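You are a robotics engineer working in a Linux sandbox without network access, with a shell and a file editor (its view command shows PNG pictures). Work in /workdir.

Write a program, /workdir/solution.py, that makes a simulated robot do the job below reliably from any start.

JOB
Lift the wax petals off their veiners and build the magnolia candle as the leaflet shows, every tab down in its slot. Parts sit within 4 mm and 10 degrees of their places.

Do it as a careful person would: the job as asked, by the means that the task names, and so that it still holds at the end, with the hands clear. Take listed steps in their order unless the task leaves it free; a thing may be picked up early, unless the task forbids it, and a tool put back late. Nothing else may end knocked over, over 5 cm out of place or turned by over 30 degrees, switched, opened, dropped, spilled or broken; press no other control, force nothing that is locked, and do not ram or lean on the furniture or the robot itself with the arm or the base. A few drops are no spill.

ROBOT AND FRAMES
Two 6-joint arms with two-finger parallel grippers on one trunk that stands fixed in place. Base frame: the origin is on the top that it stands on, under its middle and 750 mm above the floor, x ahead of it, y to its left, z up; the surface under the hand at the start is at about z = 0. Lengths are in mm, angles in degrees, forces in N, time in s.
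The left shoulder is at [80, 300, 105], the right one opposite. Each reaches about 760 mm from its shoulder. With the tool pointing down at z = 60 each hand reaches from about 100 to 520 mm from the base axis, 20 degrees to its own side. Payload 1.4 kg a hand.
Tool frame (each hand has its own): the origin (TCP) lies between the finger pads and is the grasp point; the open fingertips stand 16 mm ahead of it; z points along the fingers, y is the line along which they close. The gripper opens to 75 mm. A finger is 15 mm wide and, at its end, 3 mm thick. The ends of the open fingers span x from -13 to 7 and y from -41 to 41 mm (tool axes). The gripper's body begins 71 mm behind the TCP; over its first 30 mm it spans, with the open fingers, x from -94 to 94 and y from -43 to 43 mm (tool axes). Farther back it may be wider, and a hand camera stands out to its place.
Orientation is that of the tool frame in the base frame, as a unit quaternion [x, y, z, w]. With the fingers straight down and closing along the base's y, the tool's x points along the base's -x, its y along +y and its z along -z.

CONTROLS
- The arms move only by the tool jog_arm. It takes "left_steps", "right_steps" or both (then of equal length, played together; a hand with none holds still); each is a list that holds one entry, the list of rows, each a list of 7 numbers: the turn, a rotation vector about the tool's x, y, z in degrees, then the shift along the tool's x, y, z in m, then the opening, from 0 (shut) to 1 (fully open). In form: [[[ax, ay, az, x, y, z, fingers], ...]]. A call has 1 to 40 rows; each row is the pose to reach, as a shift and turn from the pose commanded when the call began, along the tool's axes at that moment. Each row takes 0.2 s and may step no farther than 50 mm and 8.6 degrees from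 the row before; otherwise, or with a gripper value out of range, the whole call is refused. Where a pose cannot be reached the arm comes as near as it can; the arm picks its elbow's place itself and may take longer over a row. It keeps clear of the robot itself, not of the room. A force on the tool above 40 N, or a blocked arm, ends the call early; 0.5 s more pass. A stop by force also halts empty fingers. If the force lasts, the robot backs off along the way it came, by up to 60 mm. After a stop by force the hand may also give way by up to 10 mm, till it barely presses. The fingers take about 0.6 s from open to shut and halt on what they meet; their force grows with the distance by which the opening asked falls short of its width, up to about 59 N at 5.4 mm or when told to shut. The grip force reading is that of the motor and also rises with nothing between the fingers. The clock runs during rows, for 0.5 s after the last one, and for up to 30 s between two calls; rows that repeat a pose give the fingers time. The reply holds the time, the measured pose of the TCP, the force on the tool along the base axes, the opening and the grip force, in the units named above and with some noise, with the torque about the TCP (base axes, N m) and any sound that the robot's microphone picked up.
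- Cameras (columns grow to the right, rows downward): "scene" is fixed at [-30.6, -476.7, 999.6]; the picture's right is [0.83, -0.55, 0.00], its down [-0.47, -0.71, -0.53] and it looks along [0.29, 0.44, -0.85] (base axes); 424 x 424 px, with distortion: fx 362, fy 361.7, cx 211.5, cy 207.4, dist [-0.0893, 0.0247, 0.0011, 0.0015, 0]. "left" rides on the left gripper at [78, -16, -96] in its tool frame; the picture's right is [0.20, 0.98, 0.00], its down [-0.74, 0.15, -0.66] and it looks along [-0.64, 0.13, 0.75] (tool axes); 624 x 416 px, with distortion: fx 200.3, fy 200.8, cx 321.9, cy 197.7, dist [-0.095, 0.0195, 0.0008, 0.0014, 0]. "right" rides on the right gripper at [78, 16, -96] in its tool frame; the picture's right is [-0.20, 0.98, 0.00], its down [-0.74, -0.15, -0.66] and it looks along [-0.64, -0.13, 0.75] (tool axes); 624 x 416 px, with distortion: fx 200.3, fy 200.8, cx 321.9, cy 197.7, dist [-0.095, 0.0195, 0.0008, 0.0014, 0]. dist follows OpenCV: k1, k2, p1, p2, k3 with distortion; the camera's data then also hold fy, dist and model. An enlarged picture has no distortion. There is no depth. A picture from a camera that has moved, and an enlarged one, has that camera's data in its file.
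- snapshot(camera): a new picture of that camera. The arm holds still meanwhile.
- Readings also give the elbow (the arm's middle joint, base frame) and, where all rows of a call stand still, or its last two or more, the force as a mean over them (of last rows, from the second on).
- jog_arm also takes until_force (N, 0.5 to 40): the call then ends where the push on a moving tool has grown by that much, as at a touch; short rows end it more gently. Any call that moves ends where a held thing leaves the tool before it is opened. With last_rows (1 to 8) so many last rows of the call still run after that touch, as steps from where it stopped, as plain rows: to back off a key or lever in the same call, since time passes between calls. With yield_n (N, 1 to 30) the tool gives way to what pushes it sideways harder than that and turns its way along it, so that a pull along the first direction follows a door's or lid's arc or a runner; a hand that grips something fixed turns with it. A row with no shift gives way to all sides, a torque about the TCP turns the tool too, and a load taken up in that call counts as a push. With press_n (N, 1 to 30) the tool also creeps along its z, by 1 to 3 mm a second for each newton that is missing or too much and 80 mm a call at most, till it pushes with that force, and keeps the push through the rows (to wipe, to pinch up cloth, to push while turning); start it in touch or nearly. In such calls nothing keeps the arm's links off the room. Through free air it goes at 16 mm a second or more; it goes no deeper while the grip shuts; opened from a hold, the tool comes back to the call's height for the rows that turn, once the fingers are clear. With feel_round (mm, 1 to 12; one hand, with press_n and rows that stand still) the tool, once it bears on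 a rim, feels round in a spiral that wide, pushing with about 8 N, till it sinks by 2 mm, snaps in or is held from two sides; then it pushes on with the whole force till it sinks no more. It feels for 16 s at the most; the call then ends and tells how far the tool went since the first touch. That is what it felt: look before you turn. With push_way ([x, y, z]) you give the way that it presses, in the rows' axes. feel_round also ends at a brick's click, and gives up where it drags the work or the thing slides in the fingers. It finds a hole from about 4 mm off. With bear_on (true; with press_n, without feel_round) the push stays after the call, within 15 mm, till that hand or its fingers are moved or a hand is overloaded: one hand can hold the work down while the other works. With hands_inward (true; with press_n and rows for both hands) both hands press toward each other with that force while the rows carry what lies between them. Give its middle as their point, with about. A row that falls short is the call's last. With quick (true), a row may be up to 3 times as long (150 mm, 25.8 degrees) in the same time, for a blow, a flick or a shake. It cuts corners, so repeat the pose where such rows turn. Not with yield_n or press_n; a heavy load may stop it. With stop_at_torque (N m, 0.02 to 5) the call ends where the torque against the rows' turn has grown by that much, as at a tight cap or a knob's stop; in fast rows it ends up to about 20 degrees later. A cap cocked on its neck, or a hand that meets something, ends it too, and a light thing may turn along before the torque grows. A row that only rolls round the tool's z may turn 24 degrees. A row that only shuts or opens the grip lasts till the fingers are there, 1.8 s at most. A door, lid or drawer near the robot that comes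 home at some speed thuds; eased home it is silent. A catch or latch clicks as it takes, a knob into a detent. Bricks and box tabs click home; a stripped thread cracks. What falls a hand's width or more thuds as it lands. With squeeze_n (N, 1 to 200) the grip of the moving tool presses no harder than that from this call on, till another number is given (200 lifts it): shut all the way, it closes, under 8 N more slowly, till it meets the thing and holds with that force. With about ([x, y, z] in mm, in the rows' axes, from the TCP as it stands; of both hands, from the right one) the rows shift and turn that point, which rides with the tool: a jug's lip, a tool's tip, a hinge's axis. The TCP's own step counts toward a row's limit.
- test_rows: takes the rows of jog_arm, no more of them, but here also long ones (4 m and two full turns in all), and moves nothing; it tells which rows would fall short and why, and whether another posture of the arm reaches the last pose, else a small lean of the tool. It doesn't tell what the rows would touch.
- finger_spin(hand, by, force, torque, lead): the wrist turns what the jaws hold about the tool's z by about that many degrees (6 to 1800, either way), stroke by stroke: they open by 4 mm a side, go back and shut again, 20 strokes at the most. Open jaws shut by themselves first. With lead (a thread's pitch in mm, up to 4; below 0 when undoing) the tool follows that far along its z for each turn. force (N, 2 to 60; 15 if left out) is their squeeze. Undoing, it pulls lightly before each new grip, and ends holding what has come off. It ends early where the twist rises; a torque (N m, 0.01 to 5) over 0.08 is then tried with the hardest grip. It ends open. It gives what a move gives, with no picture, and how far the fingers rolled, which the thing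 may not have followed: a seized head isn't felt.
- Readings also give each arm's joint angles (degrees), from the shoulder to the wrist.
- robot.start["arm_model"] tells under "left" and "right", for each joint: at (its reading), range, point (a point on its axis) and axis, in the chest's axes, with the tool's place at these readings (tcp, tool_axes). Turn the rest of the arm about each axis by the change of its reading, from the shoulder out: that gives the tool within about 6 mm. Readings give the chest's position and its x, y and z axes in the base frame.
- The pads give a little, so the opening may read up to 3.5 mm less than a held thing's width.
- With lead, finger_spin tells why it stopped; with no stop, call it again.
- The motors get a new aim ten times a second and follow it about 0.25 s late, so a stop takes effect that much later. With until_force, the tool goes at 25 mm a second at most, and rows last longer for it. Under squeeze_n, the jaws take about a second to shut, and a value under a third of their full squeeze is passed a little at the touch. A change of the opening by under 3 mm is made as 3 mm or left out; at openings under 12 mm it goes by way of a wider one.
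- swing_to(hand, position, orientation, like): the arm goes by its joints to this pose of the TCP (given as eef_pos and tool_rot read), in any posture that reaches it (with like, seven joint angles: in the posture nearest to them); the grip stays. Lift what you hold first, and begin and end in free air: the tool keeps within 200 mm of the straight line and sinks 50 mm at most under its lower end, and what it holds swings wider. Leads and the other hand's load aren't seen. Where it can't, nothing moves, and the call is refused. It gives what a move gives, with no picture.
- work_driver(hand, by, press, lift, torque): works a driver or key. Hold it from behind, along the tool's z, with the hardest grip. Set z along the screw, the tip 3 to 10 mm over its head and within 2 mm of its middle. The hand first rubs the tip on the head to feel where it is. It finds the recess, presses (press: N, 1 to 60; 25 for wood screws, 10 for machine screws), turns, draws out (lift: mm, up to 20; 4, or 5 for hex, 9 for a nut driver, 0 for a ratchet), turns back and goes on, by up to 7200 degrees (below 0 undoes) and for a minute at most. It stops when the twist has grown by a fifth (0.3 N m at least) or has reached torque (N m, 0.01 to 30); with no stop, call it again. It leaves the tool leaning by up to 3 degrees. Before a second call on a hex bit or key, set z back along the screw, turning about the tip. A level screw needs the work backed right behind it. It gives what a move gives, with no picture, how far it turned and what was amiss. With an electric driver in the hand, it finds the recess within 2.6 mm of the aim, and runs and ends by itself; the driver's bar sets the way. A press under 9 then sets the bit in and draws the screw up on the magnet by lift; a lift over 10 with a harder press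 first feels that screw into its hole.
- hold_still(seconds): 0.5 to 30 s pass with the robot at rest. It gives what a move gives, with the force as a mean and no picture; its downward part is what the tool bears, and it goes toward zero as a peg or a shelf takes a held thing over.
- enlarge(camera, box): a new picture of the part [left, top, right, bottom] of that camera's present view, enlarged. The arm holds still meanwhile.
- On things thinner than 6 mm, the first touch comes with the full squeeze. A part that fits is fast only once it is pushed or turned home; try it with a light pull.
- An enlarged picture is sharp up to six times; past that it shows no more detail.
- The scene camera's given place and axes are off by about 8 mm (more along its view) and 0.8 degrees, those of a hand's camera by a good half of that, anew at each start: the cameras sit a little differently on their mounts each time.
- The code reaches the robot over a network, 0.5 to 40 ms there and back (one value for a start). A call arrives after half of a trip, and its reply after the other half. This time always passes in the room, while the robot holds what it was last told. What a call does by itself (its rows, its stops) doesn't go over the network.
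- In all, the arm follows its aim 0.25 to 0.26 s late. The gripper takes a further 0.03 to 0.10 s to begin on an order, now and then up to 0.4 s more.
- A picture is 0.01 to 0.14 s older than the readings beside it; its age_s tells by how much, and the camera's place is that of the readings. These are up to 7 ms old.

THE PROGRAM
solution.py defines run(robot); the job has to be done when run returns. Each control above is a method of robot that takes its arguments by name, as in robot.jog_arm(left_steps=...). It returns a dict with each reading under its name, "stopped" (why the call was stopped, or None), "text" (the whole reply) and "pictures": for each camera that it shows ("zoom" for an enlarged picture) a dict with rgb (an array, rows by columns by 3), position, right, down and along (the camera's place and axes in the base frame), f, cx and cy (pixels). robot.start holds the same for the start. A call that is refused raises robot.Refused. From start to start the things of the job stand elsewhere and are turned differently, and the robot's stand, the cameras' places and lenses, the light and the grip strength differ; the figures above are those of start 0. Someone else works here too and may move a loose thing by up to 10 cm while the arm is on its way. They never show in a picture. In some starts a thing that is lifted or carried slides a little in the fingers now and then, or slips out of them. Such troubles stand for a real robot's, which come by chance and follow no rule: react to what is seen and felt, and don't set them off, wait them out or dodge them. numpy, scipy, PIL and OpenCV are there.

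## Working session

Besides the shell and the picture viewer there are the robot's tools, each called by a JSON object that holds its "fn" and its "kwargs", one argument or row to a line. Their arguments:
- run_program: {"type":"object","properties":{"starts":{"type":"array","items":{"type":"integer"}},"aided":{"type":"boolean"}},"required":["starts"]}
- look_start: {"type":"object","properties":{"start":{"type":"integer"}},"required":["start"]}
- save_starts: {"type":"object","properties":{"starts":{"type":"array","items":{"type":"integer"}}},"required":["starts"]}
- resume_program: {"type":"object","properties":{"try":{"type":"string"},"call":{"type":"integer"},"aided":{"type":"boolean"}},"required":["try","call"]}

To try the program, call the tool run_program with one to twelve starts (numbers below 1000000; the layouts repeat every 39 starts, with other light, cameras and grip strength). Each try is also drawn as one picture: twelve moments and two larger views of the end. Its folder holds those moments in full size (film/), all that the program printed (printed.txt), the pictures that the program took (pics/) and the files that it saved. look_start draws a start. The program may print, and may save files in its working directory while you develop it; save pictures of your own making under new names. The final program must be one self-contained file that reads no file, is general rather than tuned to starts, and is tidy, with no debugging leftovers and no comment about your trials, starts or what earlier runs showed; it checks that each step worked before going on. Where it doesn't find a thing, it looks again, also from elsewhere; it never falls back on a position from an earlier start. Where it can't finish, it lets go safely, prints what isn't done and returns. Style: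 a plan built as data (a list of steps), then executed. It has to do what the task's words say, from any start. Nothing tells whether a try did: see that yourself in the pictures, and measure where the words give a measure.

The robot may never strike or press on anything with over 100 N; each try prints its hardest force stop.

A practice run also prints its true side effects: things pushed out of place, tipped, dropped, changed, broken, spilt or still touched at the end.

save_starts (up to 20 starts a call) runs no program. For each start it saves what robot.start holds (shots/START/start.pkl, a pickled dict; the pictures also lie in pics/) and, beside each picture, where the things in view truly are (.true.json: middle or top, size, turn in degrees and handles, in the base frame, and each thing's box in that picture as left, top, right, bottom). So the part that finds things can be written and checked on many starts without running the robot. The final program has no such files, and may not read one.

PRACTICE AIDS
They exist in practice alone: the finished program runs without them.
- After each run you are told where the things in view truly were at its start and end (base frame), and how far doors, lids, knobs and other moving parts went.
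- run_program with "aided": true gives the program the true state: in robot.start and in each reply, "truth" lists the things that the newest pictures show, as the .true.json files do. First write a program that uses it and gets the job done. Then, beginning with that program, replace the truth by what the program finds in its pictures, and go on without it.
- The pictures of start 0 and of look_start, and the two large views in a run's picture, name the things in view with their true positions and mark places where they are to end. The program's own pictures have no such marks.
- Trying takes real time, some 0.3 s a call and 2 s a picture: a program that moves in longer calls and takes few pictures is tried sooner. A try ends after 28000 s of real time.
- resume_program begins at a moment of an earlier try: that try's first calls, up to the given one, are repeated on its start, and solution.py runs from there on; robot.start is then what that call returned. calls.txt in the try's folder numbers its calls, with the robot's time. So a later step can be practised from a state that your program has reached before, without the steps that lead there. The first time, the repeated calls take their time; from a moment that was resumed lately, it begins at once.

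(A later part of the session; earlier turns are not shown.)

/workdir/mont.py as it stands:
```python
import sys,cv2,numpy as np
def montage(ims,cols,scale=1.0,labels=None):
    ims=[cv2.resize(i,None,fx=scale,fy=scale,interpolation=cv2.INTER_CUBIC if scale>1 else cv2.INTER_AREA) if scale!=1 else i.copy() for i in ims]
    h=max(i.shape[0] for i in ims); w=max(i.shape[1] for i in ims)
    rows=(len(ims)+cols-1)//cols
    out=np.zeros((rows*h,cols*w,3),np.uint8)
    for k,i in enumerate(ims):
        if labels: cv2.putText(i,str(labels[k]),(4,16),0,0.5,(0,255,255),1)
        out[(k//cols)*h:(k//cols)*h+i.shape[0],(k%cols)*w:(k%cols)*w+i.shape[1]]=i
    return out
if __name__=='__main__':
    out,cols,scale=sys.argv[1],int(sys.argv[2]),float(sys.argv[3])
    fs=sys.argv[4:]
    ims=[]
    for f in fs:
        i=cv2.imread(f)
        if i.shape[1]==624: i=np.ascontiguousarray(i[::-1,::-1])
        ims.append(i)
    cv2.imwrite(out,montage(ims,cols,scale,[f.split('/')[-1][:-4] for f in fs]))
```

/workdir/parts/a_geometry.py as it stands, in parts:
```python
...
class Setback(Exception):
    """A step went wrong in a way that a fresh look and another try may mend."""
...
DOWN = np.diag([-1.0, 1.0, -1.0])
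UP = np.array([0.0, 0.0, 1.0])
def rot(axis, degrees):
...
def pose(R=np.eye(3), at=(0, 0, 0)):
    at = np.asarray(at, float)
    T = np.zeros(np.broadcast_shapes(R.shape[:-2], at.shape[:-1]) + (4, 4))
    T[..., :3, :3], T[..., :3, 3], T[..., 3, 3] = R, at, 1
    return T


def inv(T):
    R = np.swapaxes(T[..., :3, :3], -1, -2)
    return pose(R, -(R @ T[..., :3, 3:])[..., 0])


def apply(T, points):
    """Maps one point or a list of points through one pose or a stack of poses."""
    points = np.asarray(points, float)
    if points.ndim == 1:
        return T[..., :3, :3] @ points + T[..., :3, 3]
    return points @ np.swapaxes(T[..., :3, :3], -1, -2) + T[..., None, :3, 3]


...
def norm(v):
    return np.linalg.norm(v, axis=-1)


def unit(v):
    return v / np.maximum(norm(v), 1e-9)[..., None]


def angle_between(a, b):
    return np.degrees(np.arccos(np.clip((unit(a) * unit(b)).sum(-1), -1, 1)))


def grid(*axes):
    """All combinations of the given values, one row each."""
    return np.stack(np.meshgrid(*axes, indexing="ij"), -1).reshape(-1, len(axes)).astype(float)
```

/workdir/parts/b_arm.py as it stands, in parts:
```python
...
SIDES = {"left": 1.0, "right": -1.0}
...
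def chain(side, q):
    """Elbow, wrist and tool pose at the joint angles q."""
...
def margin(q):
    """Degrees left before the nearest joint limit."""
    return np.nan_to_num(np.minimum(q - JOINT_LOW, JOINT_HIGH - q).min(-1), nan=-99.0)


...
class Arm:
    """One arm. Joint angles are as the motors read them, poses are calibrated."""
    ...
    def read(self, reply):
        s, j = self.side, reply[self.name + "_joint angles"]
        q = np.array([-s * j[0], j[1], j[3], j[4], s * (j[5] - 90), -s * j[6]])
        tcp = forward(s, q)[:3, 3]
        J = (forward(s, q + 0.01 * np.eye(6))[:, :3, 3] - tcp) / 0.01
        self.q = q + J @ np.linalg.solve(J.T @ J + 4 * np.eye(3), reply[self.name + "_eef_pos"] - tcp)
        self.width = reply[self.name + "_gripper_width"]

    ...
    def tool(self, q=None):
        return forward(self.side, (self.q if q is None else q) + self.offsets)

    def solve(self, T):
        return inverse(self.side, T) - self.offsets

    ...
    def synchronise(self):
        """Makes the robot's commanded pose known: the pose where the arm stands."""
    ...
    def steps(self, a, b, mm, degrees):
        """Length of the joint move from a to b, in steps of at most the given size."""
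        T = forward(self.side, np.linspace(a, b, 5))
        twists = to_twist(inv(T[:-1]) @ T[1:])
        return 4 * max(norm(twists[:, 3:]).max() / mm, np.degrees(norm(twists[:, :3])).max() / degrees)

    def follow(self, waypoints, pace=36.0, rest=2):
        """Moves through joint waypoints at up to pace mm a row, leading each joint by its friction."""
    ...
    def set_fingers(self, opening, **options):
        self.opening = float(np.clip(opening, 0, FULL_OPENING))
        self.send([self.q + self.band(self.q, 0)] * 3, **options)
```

```bash
cd /workdir && cat > parts/c_room.py <<'E'


# ---------------------------------------------------------------- room

# A finger's cross-sections in the tool frame: z, x of its back edge, thickness.
FINGER = np.array([[16, -5.5, 2.8], [8, -11.8, 4.4], [0, -18, 6.1], [-9, -25, 8], [-20, -36, 11.4],
                   [-32, -49, 15], [-42, -71, 21], [-50, -92, 25], [-68, -94, 27]])
FINGER_FRONT = 6.5
CELL, CORNER, CELLS = 4.0, np.array([-160.0, -900.0]), (240, 450)
LEVELS = (1.0, 9, 17, 25, 33, 41, 49, 60, 75, 100)
TALL = 1000.0


def finger_points(opening):
    points = []
    for z, back, thickness in FINGER[:6]:
        across = np.linspace(back, FINGER_FRONT, int((FINGER_FRONT - back) / 10) + 2)
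        outer = opening / 2 + thickness
        points += [grid(across, [-outer, outer], [z]), grid(across[[0, -1]], [-opening / 2, opening / 2], [z])]
    return np.concatenate(points)


def palm_points(side, opening):
    outer = opening / 2 + 26
    return np.concatenate([
        grid([-71, -45, -20, 6], np.linspace(-outer, outer, 2), [-42]),
        grid([-94], np.linspace(-outer, outer, 6), [-50, -72]),
        grid([-50, 10], np.linspace(-outer, outer, 5), [-70]),
        grid([-75, -15], [-25, 25], [-110, -150]),
        grid([84], [-16 * side - 12, -16 * side + 12], [-92]),
        grid([68, 101], [-16 * side - 12, -16 * side + 12], [-108]),
        grid([20, 45], [-10 * side], [-115])])


def arm_points(side, q):
    """Points round the elbow, the wrist and the wrist's motor."""
    elbow, wrist, _ = chain(side, q)
    R = rot("z", q[..., 0]) @ rot("y", q[..., 1:4].sum(-1) - 180)
    ring = grid([-35, 35], [-35, 35], [0])
    return np.concatenate([elbow[..., None, :] + ring, wrist[..., None, :] + ring,
                           apply(pose(R, wrist), grid([100], [-28, 28], [-35, 70]))], -2)


def cells(points):
    index = ((points[..., :2] - CORNER) * (1 / CELL)).astype(int)
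    return np.clip(index[..., 0], 0, CELLS[0] - 1), np.clip(index[..., 1], 0, CELLS[1] - 1)


def widened(heights, mm):
    size = 2 * round(mm / CELL) + 1
    return cv2.dilate(heights, cv2.getStructuringElement(cv2.MORPH_ELLIPSE, (size, size)))


class Room:
    """Heights of what stands on the table: a place is free from where bare table shows through it."""

    def __init__(self):
        centres = CORNER + CELL * (grid(*map(np.arange, CELLS)) + 0.5)
        self.centres = centres.reshape(*CELLS, 2).astype(np.float32)
        x, y = np.moveaxis(self.centres, -1, 0)
        # Only the air between and above the hands' home places is taken as free unseen.
        self.unseen = np.where((abs(y) < 430) & (x < 560), np.maximum(95, 1.5 * (x - 440)), TALL).astype(np.float32)
        self.seen = np.full(CELLS, TALL, np.float32)

    def near(self, point, radius):
        return norm(self.centres - np.float32(point[:2])) < radius

    def carve(self, picture, bare):
        for level in LEVELS:
            index = np.nonzero(self.seen > level)
            points = np.c_[self.centres[index], np.full(len(index[0]), level)]
            free = picture.lookup(bare, points) > 0
            self.seen[index[0][free], index[1][free]] = level if level > LEVELS[0] else 0

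    def heights(self):
        heights = np.minimum(self.seen, self.unseen)
        for foot, radius in (((60, 300), 50), ((60, -300), 50), ((0, 0), 40)):
            heights[self.near(foot, radius)] = TALL
        return heights


class Obstacles:
    """A height map made ready for checking one arm's postures against it."""

    def __init__(self, arm, heights):
        self.arm = arm
        self.tight, self.medium, self.wide = (widened(heights, mm) for mm in (4, 8, 20))
        x, y = np.moveaxis(CORNER + CELL * grid(*map(np.arange, CELLS)).reshape(*CELLS, 2), -1, 0)
        self.walls = np.where(np.hypot(x - 60, y - 300 * arm.side) < 100, 0, self.wide)

    @staticmethod
    def above(heights, points):
        return (points[..., 2] - heights[cells(points)]).min(-1)

    def hand_room(self, q, opening, finger_map, palm_map):
        arm = self.arm
        T = arm.tool(q)
        palm = np.minimum(self.above(palm_map, apply(T, palm_points(arm.side, opening))),
                          self.above(self.walls, arm_points(arm.side, q + arm.offsets)) - 35)
        return self.above(finger_map, apply(T, finger_points(opening))), palm

    def in_transit(self, q, opening, load=None):
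        """Air under the lowest point of the hand and its load, with a wide berth."""
        air = np.minimum(*self.hand_room(q, opening, self.wide, self.wide))
        if load is None:
            return air
        return np.minimum(air, self.above(self.wide, apply(self.arm.tool(q), load)))

    def lifted(self, q, height):
        """Postures that take the tool straight up from q, leaning outward only where they must."""
        arm, path = self.arm, []
        T, leans = arm.tool(q), np.arange(0, 50, 1.5)
        swing = rot("z", q[0]) @ rot("y", -leans) @ rot("z", -q[0])
        for rise in np.linspace(0, height, int(height / 20) + 2)[1:] if height > 0 else []:
            options = arm.solve(pose(swing @ T[:3, :3], T[:3, 3] + rise * UP))
            fits = margin(options) > min(2.0, margin(q))
            if not fits.any():
                break
            path.append(options[fits.argmax()])
        return path

    def route(self, goal, opening, load=None):
        """Waypoints from the present posture to goal: up, across and down, as low as is safe."""
        arm = self.arm
        points = np.concatenate([finger_points(opening), palm_points(arm.side, opening)]
                                + ([] if load is None else [load]))
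        lowest = [apply(arm.tool(q), points)[:, 2].min() for q in (arm.q, goal)]
        for folded, level in itertools.product((False, True), (0, 45, 70, 95, 120, 150, 190)):
            up, down = (self.lifted(q, level - low) for q, low in zip((arm.q, goal), lowest))
            across = [([arm.q] + up)[-1], ([goal] + down)[-1]]
            if folded:
                across[1:1] = [np.r_[q[0], -8, 75, 80, 0, q[5]] for q in across]
            path = np.concatenate([np.linspace(a, b, int(arm.steps(a, b, 12, 4)) + 2)
                                   for a, b in zip(across, across[1:])])
            if self.in_transit(path, opening, load).min() > 12:
                return up + across[1:-1] + down[::-1] + [goal]
        raise Setback(f"no free way for the {arm.name} arm")

    def viewpoints(self, target, distances, opening, load=None):
        """Safe postures that show the target clear of the hand, and the camera's place in each."""
        arm = self.arm
        yaw, lean, side = grid(np.arange(-180, 180, 20), np.arange(-10, 60, 12), np.arange(-48, 49, 12)).T
        bearing = np.degrees(np.arctan2(target[1] - 300 * arm.side, target[0] - 60))
        R = rot("z", bearing) @ rot("y", -lean) @ rot("x", side) @ DOWN @ rot("z", yaw)
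        sights = unit(np.array([[0, -0.3, 1], [-0.4, -0.4, 1], [0.4, -0.4, 1], [0, -0.6, 1]]))
        spots = apply(arm.mount, np.concatenate([d * sights for d in distances]))
        q = arm.solve(pose(R[:, None], target - spots @ R.transpose(0, 2, 1)).reshape(-1, 4, 4))
        q = q[(margin(q) > 4) & (abs(q[:, 0]) < 110)]
        q = q[self.in_transit(q, opening, load) > 20]
        return q, (arm.tool(q) @ arm.mount)[:, :3, 3]
E
cat > exp/e6.py <<'E'
import pickle,time,json
np.set_printoptions(precision=2,suppress=True,linewidth=170)
def project(arm,X):
    c=apply(inv(arm.tool()@arm.mount),X);u=c[:2]/c[2];L=arm.lens;k1,k2=L['dist'][:2];r2=u@u
    return u*(1+k1*r2+k2*r2*r2)*L['f']+[L['cx'],L['cy']],c
def run(robot):
    A={h:Arm(robot,h) for h in SIDES};room=Room();log=[];things={}
    def note(r):
        for t in r.get('truth') or []:
            things[(t['name'],tuple(t['centre']))]=t
    note(robot.start)
    def keep(a,r,key,tag,X=None):
        p=r['pictures'][key];note(r)
        log.append(dict(arm=a.name,q=a.q.copy(),tag=tag,X=X,width=a.width,jpg=cv2.imencode('.png',p['rgb'])[1],pic={k:v for k,v in p.items() if k!='rgb'}))
    def zoom(a,X,size,tag):
        u,c=project(a,X);hh=max(size/2*a.lens['f']/c[2],35);w=1.5*hh
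        if c[2]<20 or not(25<u[0]<599 and 25<u[1]<391): return False
        x0=np.clip(u[0]-w,0,624-2*w);y0=np.clip(u[1]-hh,0,416-2*hh)
        keep(a,robot.enlarge(camera=a.name,box=[int(x0),int(y0),int(x0+2*w),int(y0+2*hh)]),'zoom',tag,X);return True
    for a in A.values():
        t0=a.q.copy();a.synchronise();print('sync',a.q-t0)
    O={h:Obstacles(a,room.heights()) for h,a in A.items()}
    park={h:np.array([0,-8,75,80,0,0.]) for h in A}
    for h,a in A.items(): a.follow(O[h].lifted(a.q,70));a.follow([np.r_[a.q[0],park[h][1:]],park[h]]);print(a.tool()[:3,3])
    seen={}
    def base():
        b=[t for t in things.values() if t['name']=='flower base'];return np.array(b[0]['centre'][:2]+[25]) if b else None
    for h,a in A.items():
        s=a.side;done=[]
        for tx,ty,ex,ey in((390,60,360,90),(200,60,220,90),(200,420,230,330),(430,400,380,330),(330,230,300,230)):
            X=np.array([tx,ty*s,0.]);E=np.array([ex,ey*s,320.]);t0=time.process_time()
            q,eye=O[h].viewpoints(X,(280,340),75);cost=norm(eye-E)/30+abs(q-a.q).max(1)/80;k=cost.argmin();r=O[h].route(q[k],75);t1=time.process_time()
            a.follow(r,rest=3);print(h,X,len(q),eye[k],a.q-q[k],'%.2f'%(t1-t0))
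            keep(a,robot.snapshot(camera=h),h,'survey')
            B=base()
            if B is not None and project(a,B)[0][1]<215: zoom(a,B,150,'base')
            for key,t in list(things.items()):
                if 'petal' in t['name'] or 'heart' in t['name'] or ('veiner' in t['name'] and t['centre'][1]%2==0):
                    X=np.array(t['centre'][:2]+[12]);u,c=project(a,X);e=(a.tool()@a.mount)[:3,3]
                    if seen.get(key,0)<(1 if 'veiner' in key[0] else 2) and u[1]<190 and angle_between(e-X,UP)<42 and zoom(a,X,120,t['name']): seen[key]=seen.get(key,0)+1
        B=base();q,eye=O[h].viewpoints(B,(170,230,300,400),75);dist=norm(eye-B);ok=angle_between(eye-B,UP)<50;q,dist=q[ok],dist[ok];done=[a.q]
        w=np.array([2,1.5,1.5,1.5,1,.4])
        for i in range(7):
            k=(np.min([norm((q-d)*w) for d in done],0)-dist/6).argmax();done.append(q[k]);a.follow(O[h].route(q[k],75),rest=3);print(h,'cal',q[k],dist[k],a.q-q[k]);zoom(a,B,150,'base')
            if i in(1,4): keep(a,robot.snapshot(camera=h),h,'survey')
            if i in(0,3):
                for o in((75,30) if i==0 else (55,)):
                    a.set_fingers(o);zoom(a,apply(a.tool(),[0,0,-5]),100,'fingers')
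                a.set_fingers(75)
        a.follow(O[h].route(park[h],75));print(a.band_bias)
        q0=a.q.copy();a.synchronise();print('sync',a.q-q0)
    pickle.dump(dict(log=log,things=list(things.values()),mount={h:a.nominal_mount for h,a in A.items()},lens={h:{k:v for k,v in a.lens.items() if k!='rgb'} for h,a in A.items()}),open('log.pkl','wb'))
E
cat parts/a_geometry.py parts/b_arm.py parts/c_room.py exp/e6.py > solution.py
python3 - <<'E'
exec(open('/workdir/solution.py').read())
class R: pass
r=R();r.start=pickle.load(open('/workdir/shots/0/start.pkl','rb'));room=Room()
for h in SIDES:
    a=Arm(r,h);O=Obstacles(a,room.heights());a.q=np.array([0,-8,75,80,0,0.]);print(a.tool(),O.in_transit(a.q,75),chain(a.side,a.q)[:2]);s=a.side
    for tx,ty,ex,ey in((390,60,360,90),(200,60,220,90),(200,420,230,330),(430,400,380,330),(330,230,300,230)):
        X=np.array([tx,ty*s,0.]);E=np.array([ex,ey*s,320.]);t0=time.process_time()
        q,eye=O.viewpoints(X,(280,340),75);cost=norm(eye-E)/30+abs(q-a.q).max(1)/80;k=cost.argmin();rr=O.route(q[k],75);print(len(q),eye[k],q[k],len(rr),time.process_time()-t0);a.q=q[k]
    for y in(-155,45,245):
        B=np.array([335,y,25.]);q,eye=O.viewpoints(B,(170,230,300,400),75);print(y,len(q),(angle_between(eye-B,UP)<50).sum())
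E
```

```text
[[ -0.84   0.     0.54 339.31]
 [  0.     1.     0.   300.  ]
 [ -0.54   0.    -0.84 291.89]
 [  0.     0.     0.     1.  ]] 179.934650002122 (array([ 43.26, 300.  , 366.43]), array([285.64, 300.  , 455.33]))
911 [338.47 109.19 332.46] [ -9.6    1.53  93.23  55.15 -27.02 -76.81] 1 0.02327422900000009
408 [210.4  100.11 337.47] [-25.06   5.64  84.8   82.76 -34.22 -41.8 ] 1 0.012491699000000023
12 [190.8  341.71 268.66] [-26.61 -11.17 123.59  79.9   42.54  39.6 ] 1 0.00799485699999991
265 [379.02 318.98 326.23] [-21.67   8.41  91.65  63.91  41.5   80.94] 1 0.019364475000000048
455 [289.01 216.93 337.25] [-49.9    2.03  89.74  81.9   34.3   60.97] 1 0.01767183299999997
-155 832 523
45 913 758
245 528 494
[[  -0.84    0.      0.54  339.31]
 [   0.      1.      0.   -300.  ]
 [  -0.54    0.     -0.84  291.89]
 [   0.      0.      0.      1.  ]] 179.934650002122 (array([  43.26, -300.  ,  366.43]), array([ 285.64, -300.  ,  455.33]))
906 [ 338.07 -109.62  332.33] [ 9.78  1.52 93.31 54.99 26.92 76.99] 1 0.02022322600000004
410 [ 210.42 -100.71  337.4 ] [25.23  5.49 85.05 82.55 34.2  42.  ] 1 0.012530328999999951
11 [ 191.05 -342.14  268.8 ] [ 26.26 -11.52 123.91  79.61 -42.61 -40.07] 1 0.007968936000000038
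265 [ 379.52 -319.32  326.4 ] [ 21.37   8.26  91.9   63.55 -41.41 -81.33] 1 0.017948273999999986
459 [ 289.6  -217.15  337.34] [ 49.59   1.79  90.13  81.53 -34.26 -61.35] 1 0.01456601099999999
-155 703 647
45 969 728
245 604 301
```

```bash
cd /workdir && sed -i '2a _f=[]\ndef print(*a):\n    if not _f: _f.append(open("log.txt","w"))\n    _f[0].write(" ".join(map(str,a))+"\\n");_f[0].flush()' exp/e6.py && cat parts/a_geometry.py parts/b_arm.py parts/c_room.py exp/e6.py > solution.py
```

```text
(no output)
```

{"fn": "run_program", "kwargs": {
  "starts": [5,10],
  "aided": true
}}

```text
start 5: the program crashed; ended at 30 s after 28 calls; force stops 0; side effects: none; picture: runs/010_start5/film.png
truly, at the start (base frame, mm): large white petal middle [323.0, -38.0, 2.0], turned -121.0 degrees; large white petal middle [303.0, 92.0, 27.0], turned 2.0 degrees; large white petal middle [505.0, 156.0, 2.0], turned 166.0 degrees; large white petal middle [116.0, 147.0, 2.0], turned 93.0 degrees; large white petal middle [167.0, 11.0, 2.0], turned 158.0 degrees; small pink petal middle [343.0, -283.0, 2.0], turned -166.0 degrees; small pink petal middle [540.0, -510.0, 2.0], turned 148.0 degrees; small pink petal middle [142.0, -473.0, 2.0], turned 121.0 degrees; small pink petal middle [428.0, -601.0, 2.0], turned 162.0 degrees; small pink petal middle [544.0, -401.0, 2.0], turned 108.0 degrees; yellow candle heart middle [335.0, -435.0, 26.0], turned -33.0 degrees; small casting veiner middle [267.0, -495.0, 22.0], turned 0.0 degrees; large casting veiner middle [274.0, 185.0, 19.0], turned 0.0 degrees; large casting veiner middle [399.0, 130.0, 19.0], turned 0.0 degrees; small casting veiner middle [267.0, -410.0, 22.0], turned 0.0 degrees; large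 casting veiner middle [293.0, 92.0, 19.0], turned 2.0 degrees
truly, at the end (base frame, mm): large white petal middle [323.0, -38.0, 2.0], turned -121.0 degrees; large white petal middle [303.0, 92.0, 27.0], turned 2.0 degrees; large white petal middle [505.0, 156.0, 2.0], turned 166.0 degrees; large white petal middle [116.0, 147.0, 2.0], turned 93.0 degrees; large white petal middle [167.0, 11.0, 2.0], turned 158.0 degrees; small pink petal middle [343.0, -283.0, 2.0], turned -166.0 degrees; small pink petal middle [540.0, -510.0, 2.0], turned 148.0 degrees; small pink petal middle [142.0, -473.0, 2.0], turned 121.0 degrees; small pink petal middle [428.0, -601.0, 2.0], turned 162.0 degrees; small pink petal middle [544.0, -401.0, 2.0], turned 108.0 degrees; yellow candle heart middle [335.0, -435.0, 26.0], turned -33.0 degrees; large casting veiner middle [274.0, 185.0, 19.0], turned 0.0 degrees; large casting veiner middle [399.0, 130.0, 19.0], turned 0.0 degrees; large casting veiner middle [293.0, 92.0, 19.0], turned 2.0 degrees; large casting veiner middle [399.0, 45.0, 19.0], turned 0.0 degrees; large casting veiner middle [274.0, 15.0, 19.0], turned 0.0 degrees
Traceback (most recent call last):
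  File "solution.py", line 482, in run
    B=base();q,eye=O[h].viewpoints(B,(170,230,300,400),75);dist=norm(eye-B);ok=angle_between(eye-B,UP)<50;q,dist=q[ok],dist[ok];done=[a.q]
                   ~~~~~~~~~~~~~~~^^^^^^^^^^^^^^^^^^^^^^^^
  File "solution.py", line 430, in viewpoints
    bearing = np.degrees(np.arctan2(target[1] - 300 * arm.side, target[0] - 60))
                                    ~~~~~~^^^
TypeError: 'NoneType' object is not subscriptable

start 10: the program crashed; ended at 107 s after 80 calls; force stops 0; side effects: none; picture: runs/010_start10/film.png
truly, at the start (base frame, mm): large white petal middle [164.0, 235.0, 2.0], turned -65.0 degrees; large white petal middle [254.0, 505.0, 23.0], turned -173.0 degrees; large white petal middle [107.0, 587.0, 2.0], turned 76.0 degrees; large white petal middle [421.0, 416.0, 9.0], turned 131.0 degrees; large white petal middle [405.0, 596.0, 2.0], turned -43.0 degrees; small pink petal middle [196.0, 161.0, 2.0], turned 142.0 degrees; small pink petal middle [450.0, 318.0, 2.0], turned 54.0 degrees; small pink petal middle [266.0, -78.0, 2.0], turned -26.0 degrees; small pink petal middle [457.0, 91.0, 2.0], turned -42.0 degrees; small pink petal middle [220.0, -182.0, 2.0], turned -70.0 degrees; yellow candle heart middle [102.0, 156.0, 26.0], turned 101.0 degrees; flower base middle [335.0, 245.0, 18.0], turned -90.0 degrees; large casting veiner middle [372.0, 453.0, 19.0], turned 0.0 degrees; large casting veiner middle [274.0, 415.0, 19.0], turned 0.0 degrees; peg block middle [395.0, -125.0, 8.0], turned -90.0 degrees; leaflet middle [614.0, 229.0, 133.0], turned -87.0 degrees
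truly, at the end (base frame, mm): large white petal middle [164.0, 235.0, 2.0], turned -65.0 degrees; large white petal middle [254.0, 505.0, 23.0], turned -173.0 degrees; large white petal middle [107.0, 587.0, 2.0], turned 76.0 degrees; large white petal middle [421.0, 416.0, 9.0], turned 131.0 degrees; large white petal middle [405.0, 596.0, 2.0], turned -43.0 degrees; small pink petal middle [196.0, 161.0, 2.0], turned 142.0 degrees; small pink petal middle [450.0, 318.0, 2.0], turned 54.0 degrees; small pink petal middle [266.0, -78.0, 2.0], turned -26.0 degrees; small pink petal middle [457.0, 91.0, 2.0], turned -42.0 degrees; small pink petal middle [220.0, -182.0, 2.0], turned -70.0 degrees; yellow candle heart middle [102.0, 156.0, 26.0], turned 101.0 degrees; flower base middle [335.0, 245.0, 18.0], turned -90.0 degrees; small casting veiner middle [267.0, 75.0, 22.0], turned 0.0 degrees; small casting veiner middle [392.0, 45.0, 22.0], turned 0.0 degrees; small casting veiner middle [267.0, -10.0, 22.0], turned 0.0 degrees; large casting veiner middle [274.0, 415.0, 19.0], turned 0.0 degrees
Traceback (most recent call last):
  File "solution.py", line 485, in run
    k=(np.min([norm((q-d)*w) for d in done],0)-dist/6).argmax();done.append(q[k]);a.follow(O[h].route(q[k],75),rest=3);print(h,'cal',q[k],dist[k],a.q-q[k]);zoom(a,B,150,'base')
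                                                                                  ~~~~~~~~^^^^^^^^^^^^^^^^^^^^^^^^^^^^
  File "solution.py", line 245, in follow
    self.send(commands + commands[-1:] * rest)
    ~~~~~~~~~^^^^^^^^^^^^^^^^^^^^^^^^^^^^^^^^^
  File "solution.py", line 229, in send
    raise Setback(f"the {self.name} arm stopped short: {reply['stopped']}")
<run_path>.Setback: the right arm stopped short: None
```

```bash
cd /workdir; cat runs/010_start5/log.txt; tail -5 runs/010_start10/log.txt
```

```text
sync [ 0.01  0.   -0.01 -0.01 -0.09  0.  ]
sync [ 0.05  0.    0.01  0.01 -0.07  0.01]
[337.59 299.61 292.81]
[ 339.99 -295.88  295.11]
left [390.  60.   0.] 907 [338.58 109.86 332.37] [ 0.34  0.45 -0.27  0.23  0.09  0.16] 0.04
left [200.  60.   0.] 408 [210.96 100.5  337.4 ] [-0.02 -0.49  0.57  0.06  0.24  0.2 ] 0.02
left [200. 420.   0.] 12 [190.98 341.46 268.62] [-0.21  0.42  0.04 -0.18 -0.48 -0.04] 0.01
left [430. 400.   0.] 265 [379.09 318.62 326.18] [ 0.21  0.27  0.   -0.38 -0.07  0.16] 0.03
left [330. 230.   0.] 455 [288.99 216.55 337.26] [ 0.02  0.57 -0.04  0.02  0.13 -0.18] 0.02
right [390. -60.   0.] 908 [ 338.31 -109.9   332.32] [-0.02  0.14 -0.2   0.16 -0.3   0.02] 0.02
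right [200. -60.   0.] 410 [ 210.79 -100.73  337.38] [-0.09 -0.1   0.4   0.06 -0.01  0.09] 0.02
right [ 200. -420.    0.] 12 [ 191.16 -341.62  268.68] [ 0.03  0.32 -0.17 -0.02  0.29  0.27] 0.01
right [ 430. -400.    0.] 265 [ 379.37 -318.7   326.25] [ 0.06 -0.34  0.5  -0.24  0.16 -0.26] 0.02
right [ 330. -230.    0.] 463 [ 289.29 -216.57  337.31] [ 0.05  0.36 -0.17  0.27 -0.12  0.15] 0.02
```

```bash
cd /workdir && tail -4 runs/010_start10/log.txt; tail -3 runs/010_start10/calls.txt | cut -c1-600; grep -n "cal" runs/010_start10/log.txt; ls runs/010_start10/pics | grep -E "(left|right).png" | tr '\n' ' '; python3 mont.py v/a.png 3 1 $(ls runs/010_start10/pics/*left.png | sed -n 2,7p) $(ls runs/010_start10/pics/*right.png | sed -n 2,4p)
```

```text
right [200. -60.   0.] 410 [ 210.79 -100.73  337.38] [-0.09 -0.1   0.4   0.06 -0.01  0.09] 0.02
right [ 200. -420.    0.] 12 [ 191.16 -341.62  268.68] [ 0.03  0.32 -0.17 -0.02  0.29  0.27] 0.01
right [ 430. -400.    0.] 265 [ 379.37 -318.7   326.25] [ 0.06 -0.34  0.5  -0.24  0.16 -0.26] 0.02
right [ 330. -230.    0.] 463 [ 289.29 -216.57  337.31] [ 0.05  0.36 -0.17  0.27 -0.12  0.15] 0.02
78 103.0 s snapshot
79 106.5 s jog_arm
80 107.2 s swing_to
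10:left cal [ 15.22 -30.26 132.21  43.09 -15.96 -78.53] 229.98538770552491 [-0.2   0.02 -0.21  0.14  0.26 -0.07]
11:left cal [ -2.72  19.73  78.97  79.32  -0.3  -71.41] 229.985387705525 [-0.12 -0.06  0.28 -0.22  0.29 -0.09]
12:left cal [-27.66 -32.15 132.27  43.02   9.98  86.98] 229.99071171548198 [ 0.06  0.17 -0.25  0.28 -0.09 -0.28]
13:left cal [ -1.05 -12.81 112.64  82.74 -23.95  91.23] 229.98538770552494 [ 0.08 -0.1   0.45 -0.54 -0.03  0.17]
14:left cal [-25.75 -10.52 111.19  60.1   29.59 -94.94] 229.985387705525 [ 0.08  0.32 -0.21  0.38 -0.27  0.14]
15:left cal [-19.51  15.87  84.16  77.99   0.29  91.8 ] 229.9907117154821 [ 0.12 -0.09  0.15 -0.06 -0.38  0.09]
16:left cal [   3.51  -17.67  119.37   79.48  -12.11 -104.84] 229.99071171548206 [-0.07  0.06 -0.11  0.2   0.22 -0.06]
000_left.png 000_right.png 010_left.png 015_left.png 025_left.png 028_left.png 033_left.png 050_left.png 065_left.png 078_right.png 082_right.png 088_right.png 090_right.png 093_right.png 
```

View /workdir/v/a.png

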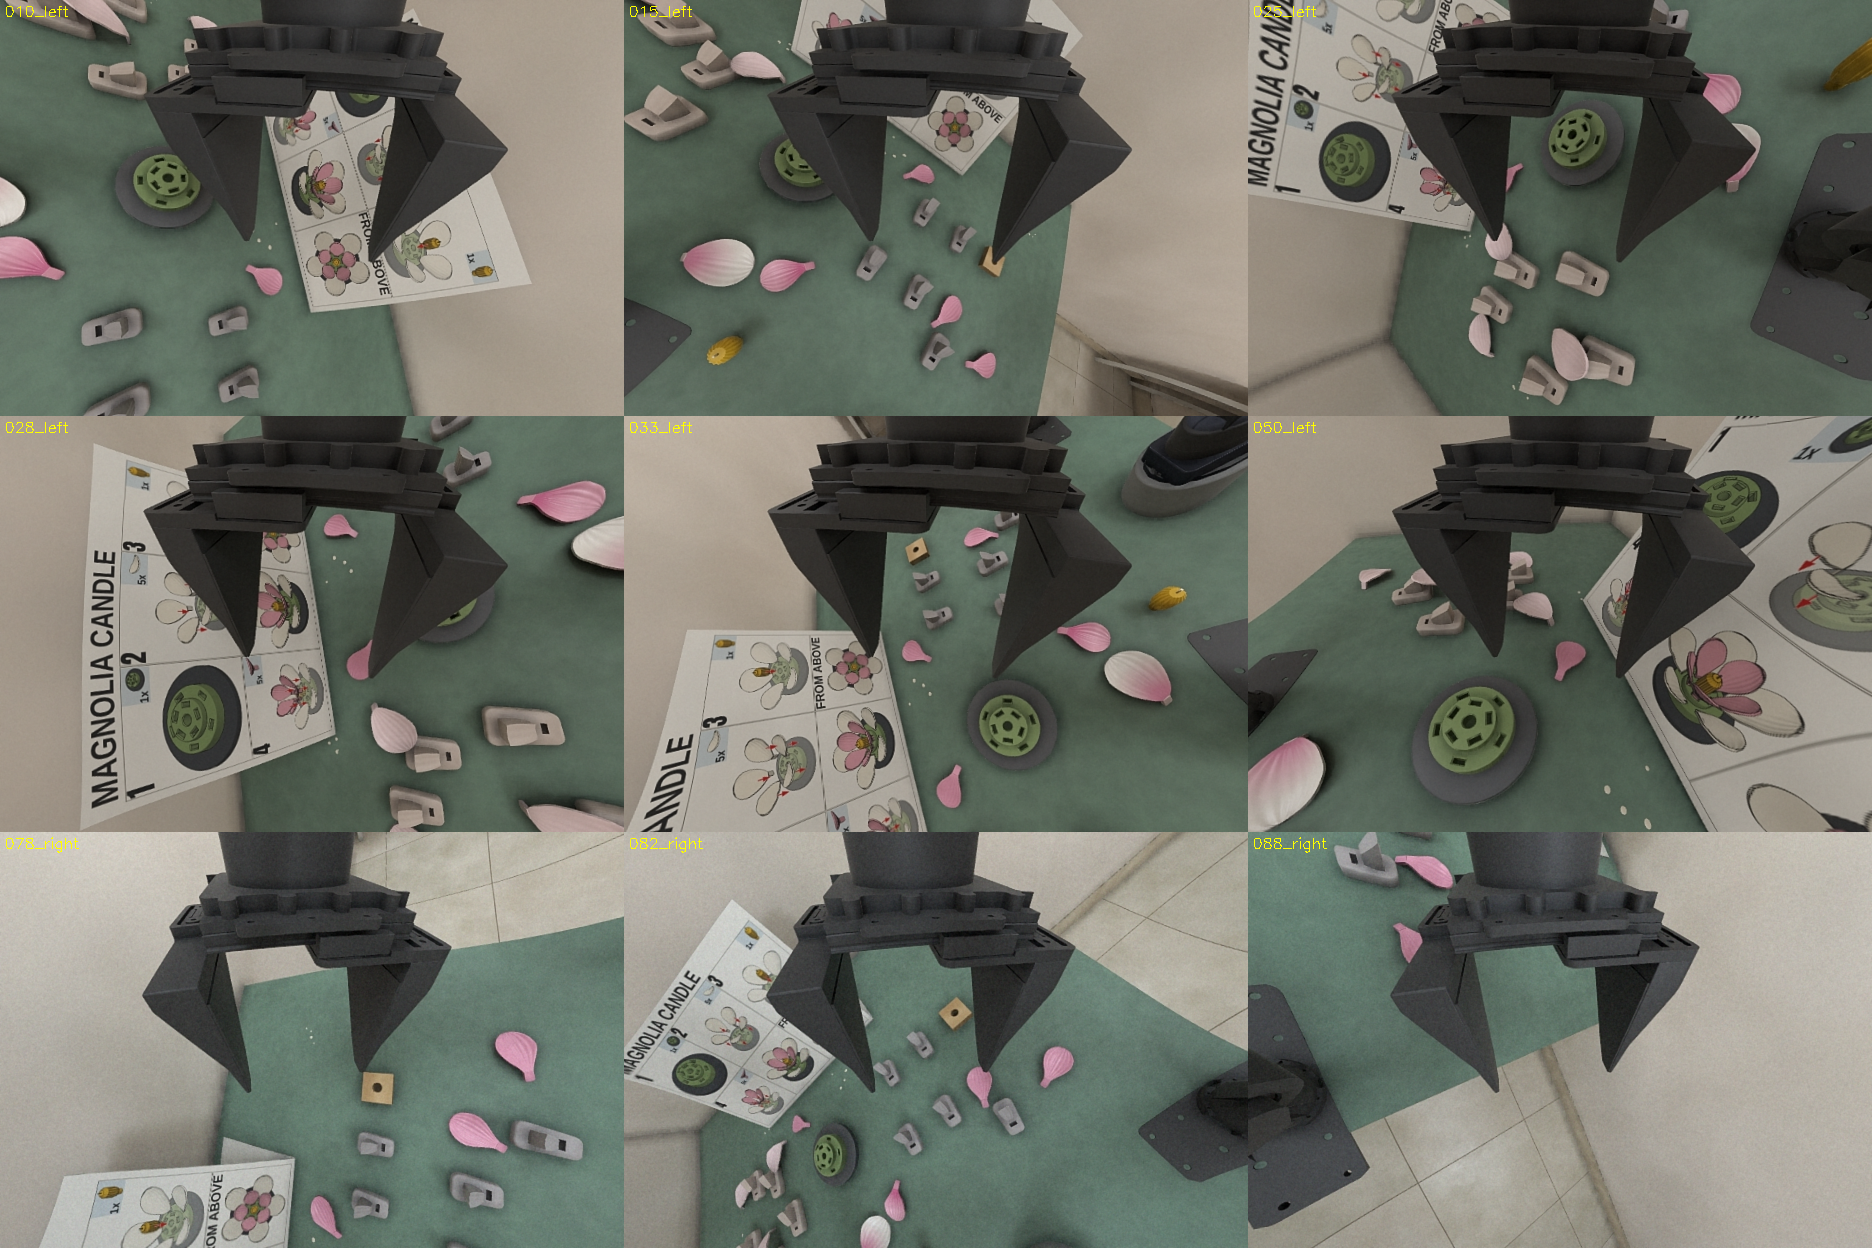

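```bash
cd /workdir && python3 - <<'E'
s=open('exp/e6.py').read()
s=s.replace("np.array([0,-8,75,80,0,0.])","np.array([0,-25,100,84,0,0.])")
s=s.replace("""        b=[t for t in things.values() if t['name']=='flower base'];return np.array(b[0]['centre'][:2]+[25]) if b else None""",
"""        for t in things.values():
            x,y=t['centre'][:2]
            if t['name']=='small casting veiner' and x in(392,342):
                for d in(200,285):
                    if (y+d)%50==45: return np.array([x-57,y+d,25.])
            if t['name']=='large casting veiner' and x in(399,349):
                for d in(200,285):
                    if (y-d)%50==45: return np.array([x-64,y-d,25.])""")
s=s.replace("a.follow(O[h].route(park[h],75));print(a.band_bias)","a.follow(O[h].route(park[h],75));print(a.band_bias)\n        if B[1]*s>0: a.follow([park[h]+[55*s,0,0,0,0,0]])")
s=s.replace("a.follow(O[h].route(q[k],75),rest=3);print(h,'cal',q[k],dist[k],a.q-q[k]);zoom(a,B,150,'base')","\n            try: a.follow(O[h].route(q[k],75),rest=3)\n            except Setback as e: print(e,q[k]);continue\n            print(h,'cal',q[k],dist[k],a.q-q[k]);zoom(a,B,150,'base')")
s=s.replace("for h,a in A.items():\n        s=a.side;done=[]","for h,a in sorted(A.items(),key=lambda e:-e[1].side*(base()[1] if base() is not None else 1)):\n        s=a.side;done=[]")
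open('exp/e6.py','w').write(s)
E
cat parts/a_geometry.py parts/b_arm.py parts/c_room.py exp/e6.py > solution.py; python3 -m py_compile solution.py
```

```text
(no output)
```

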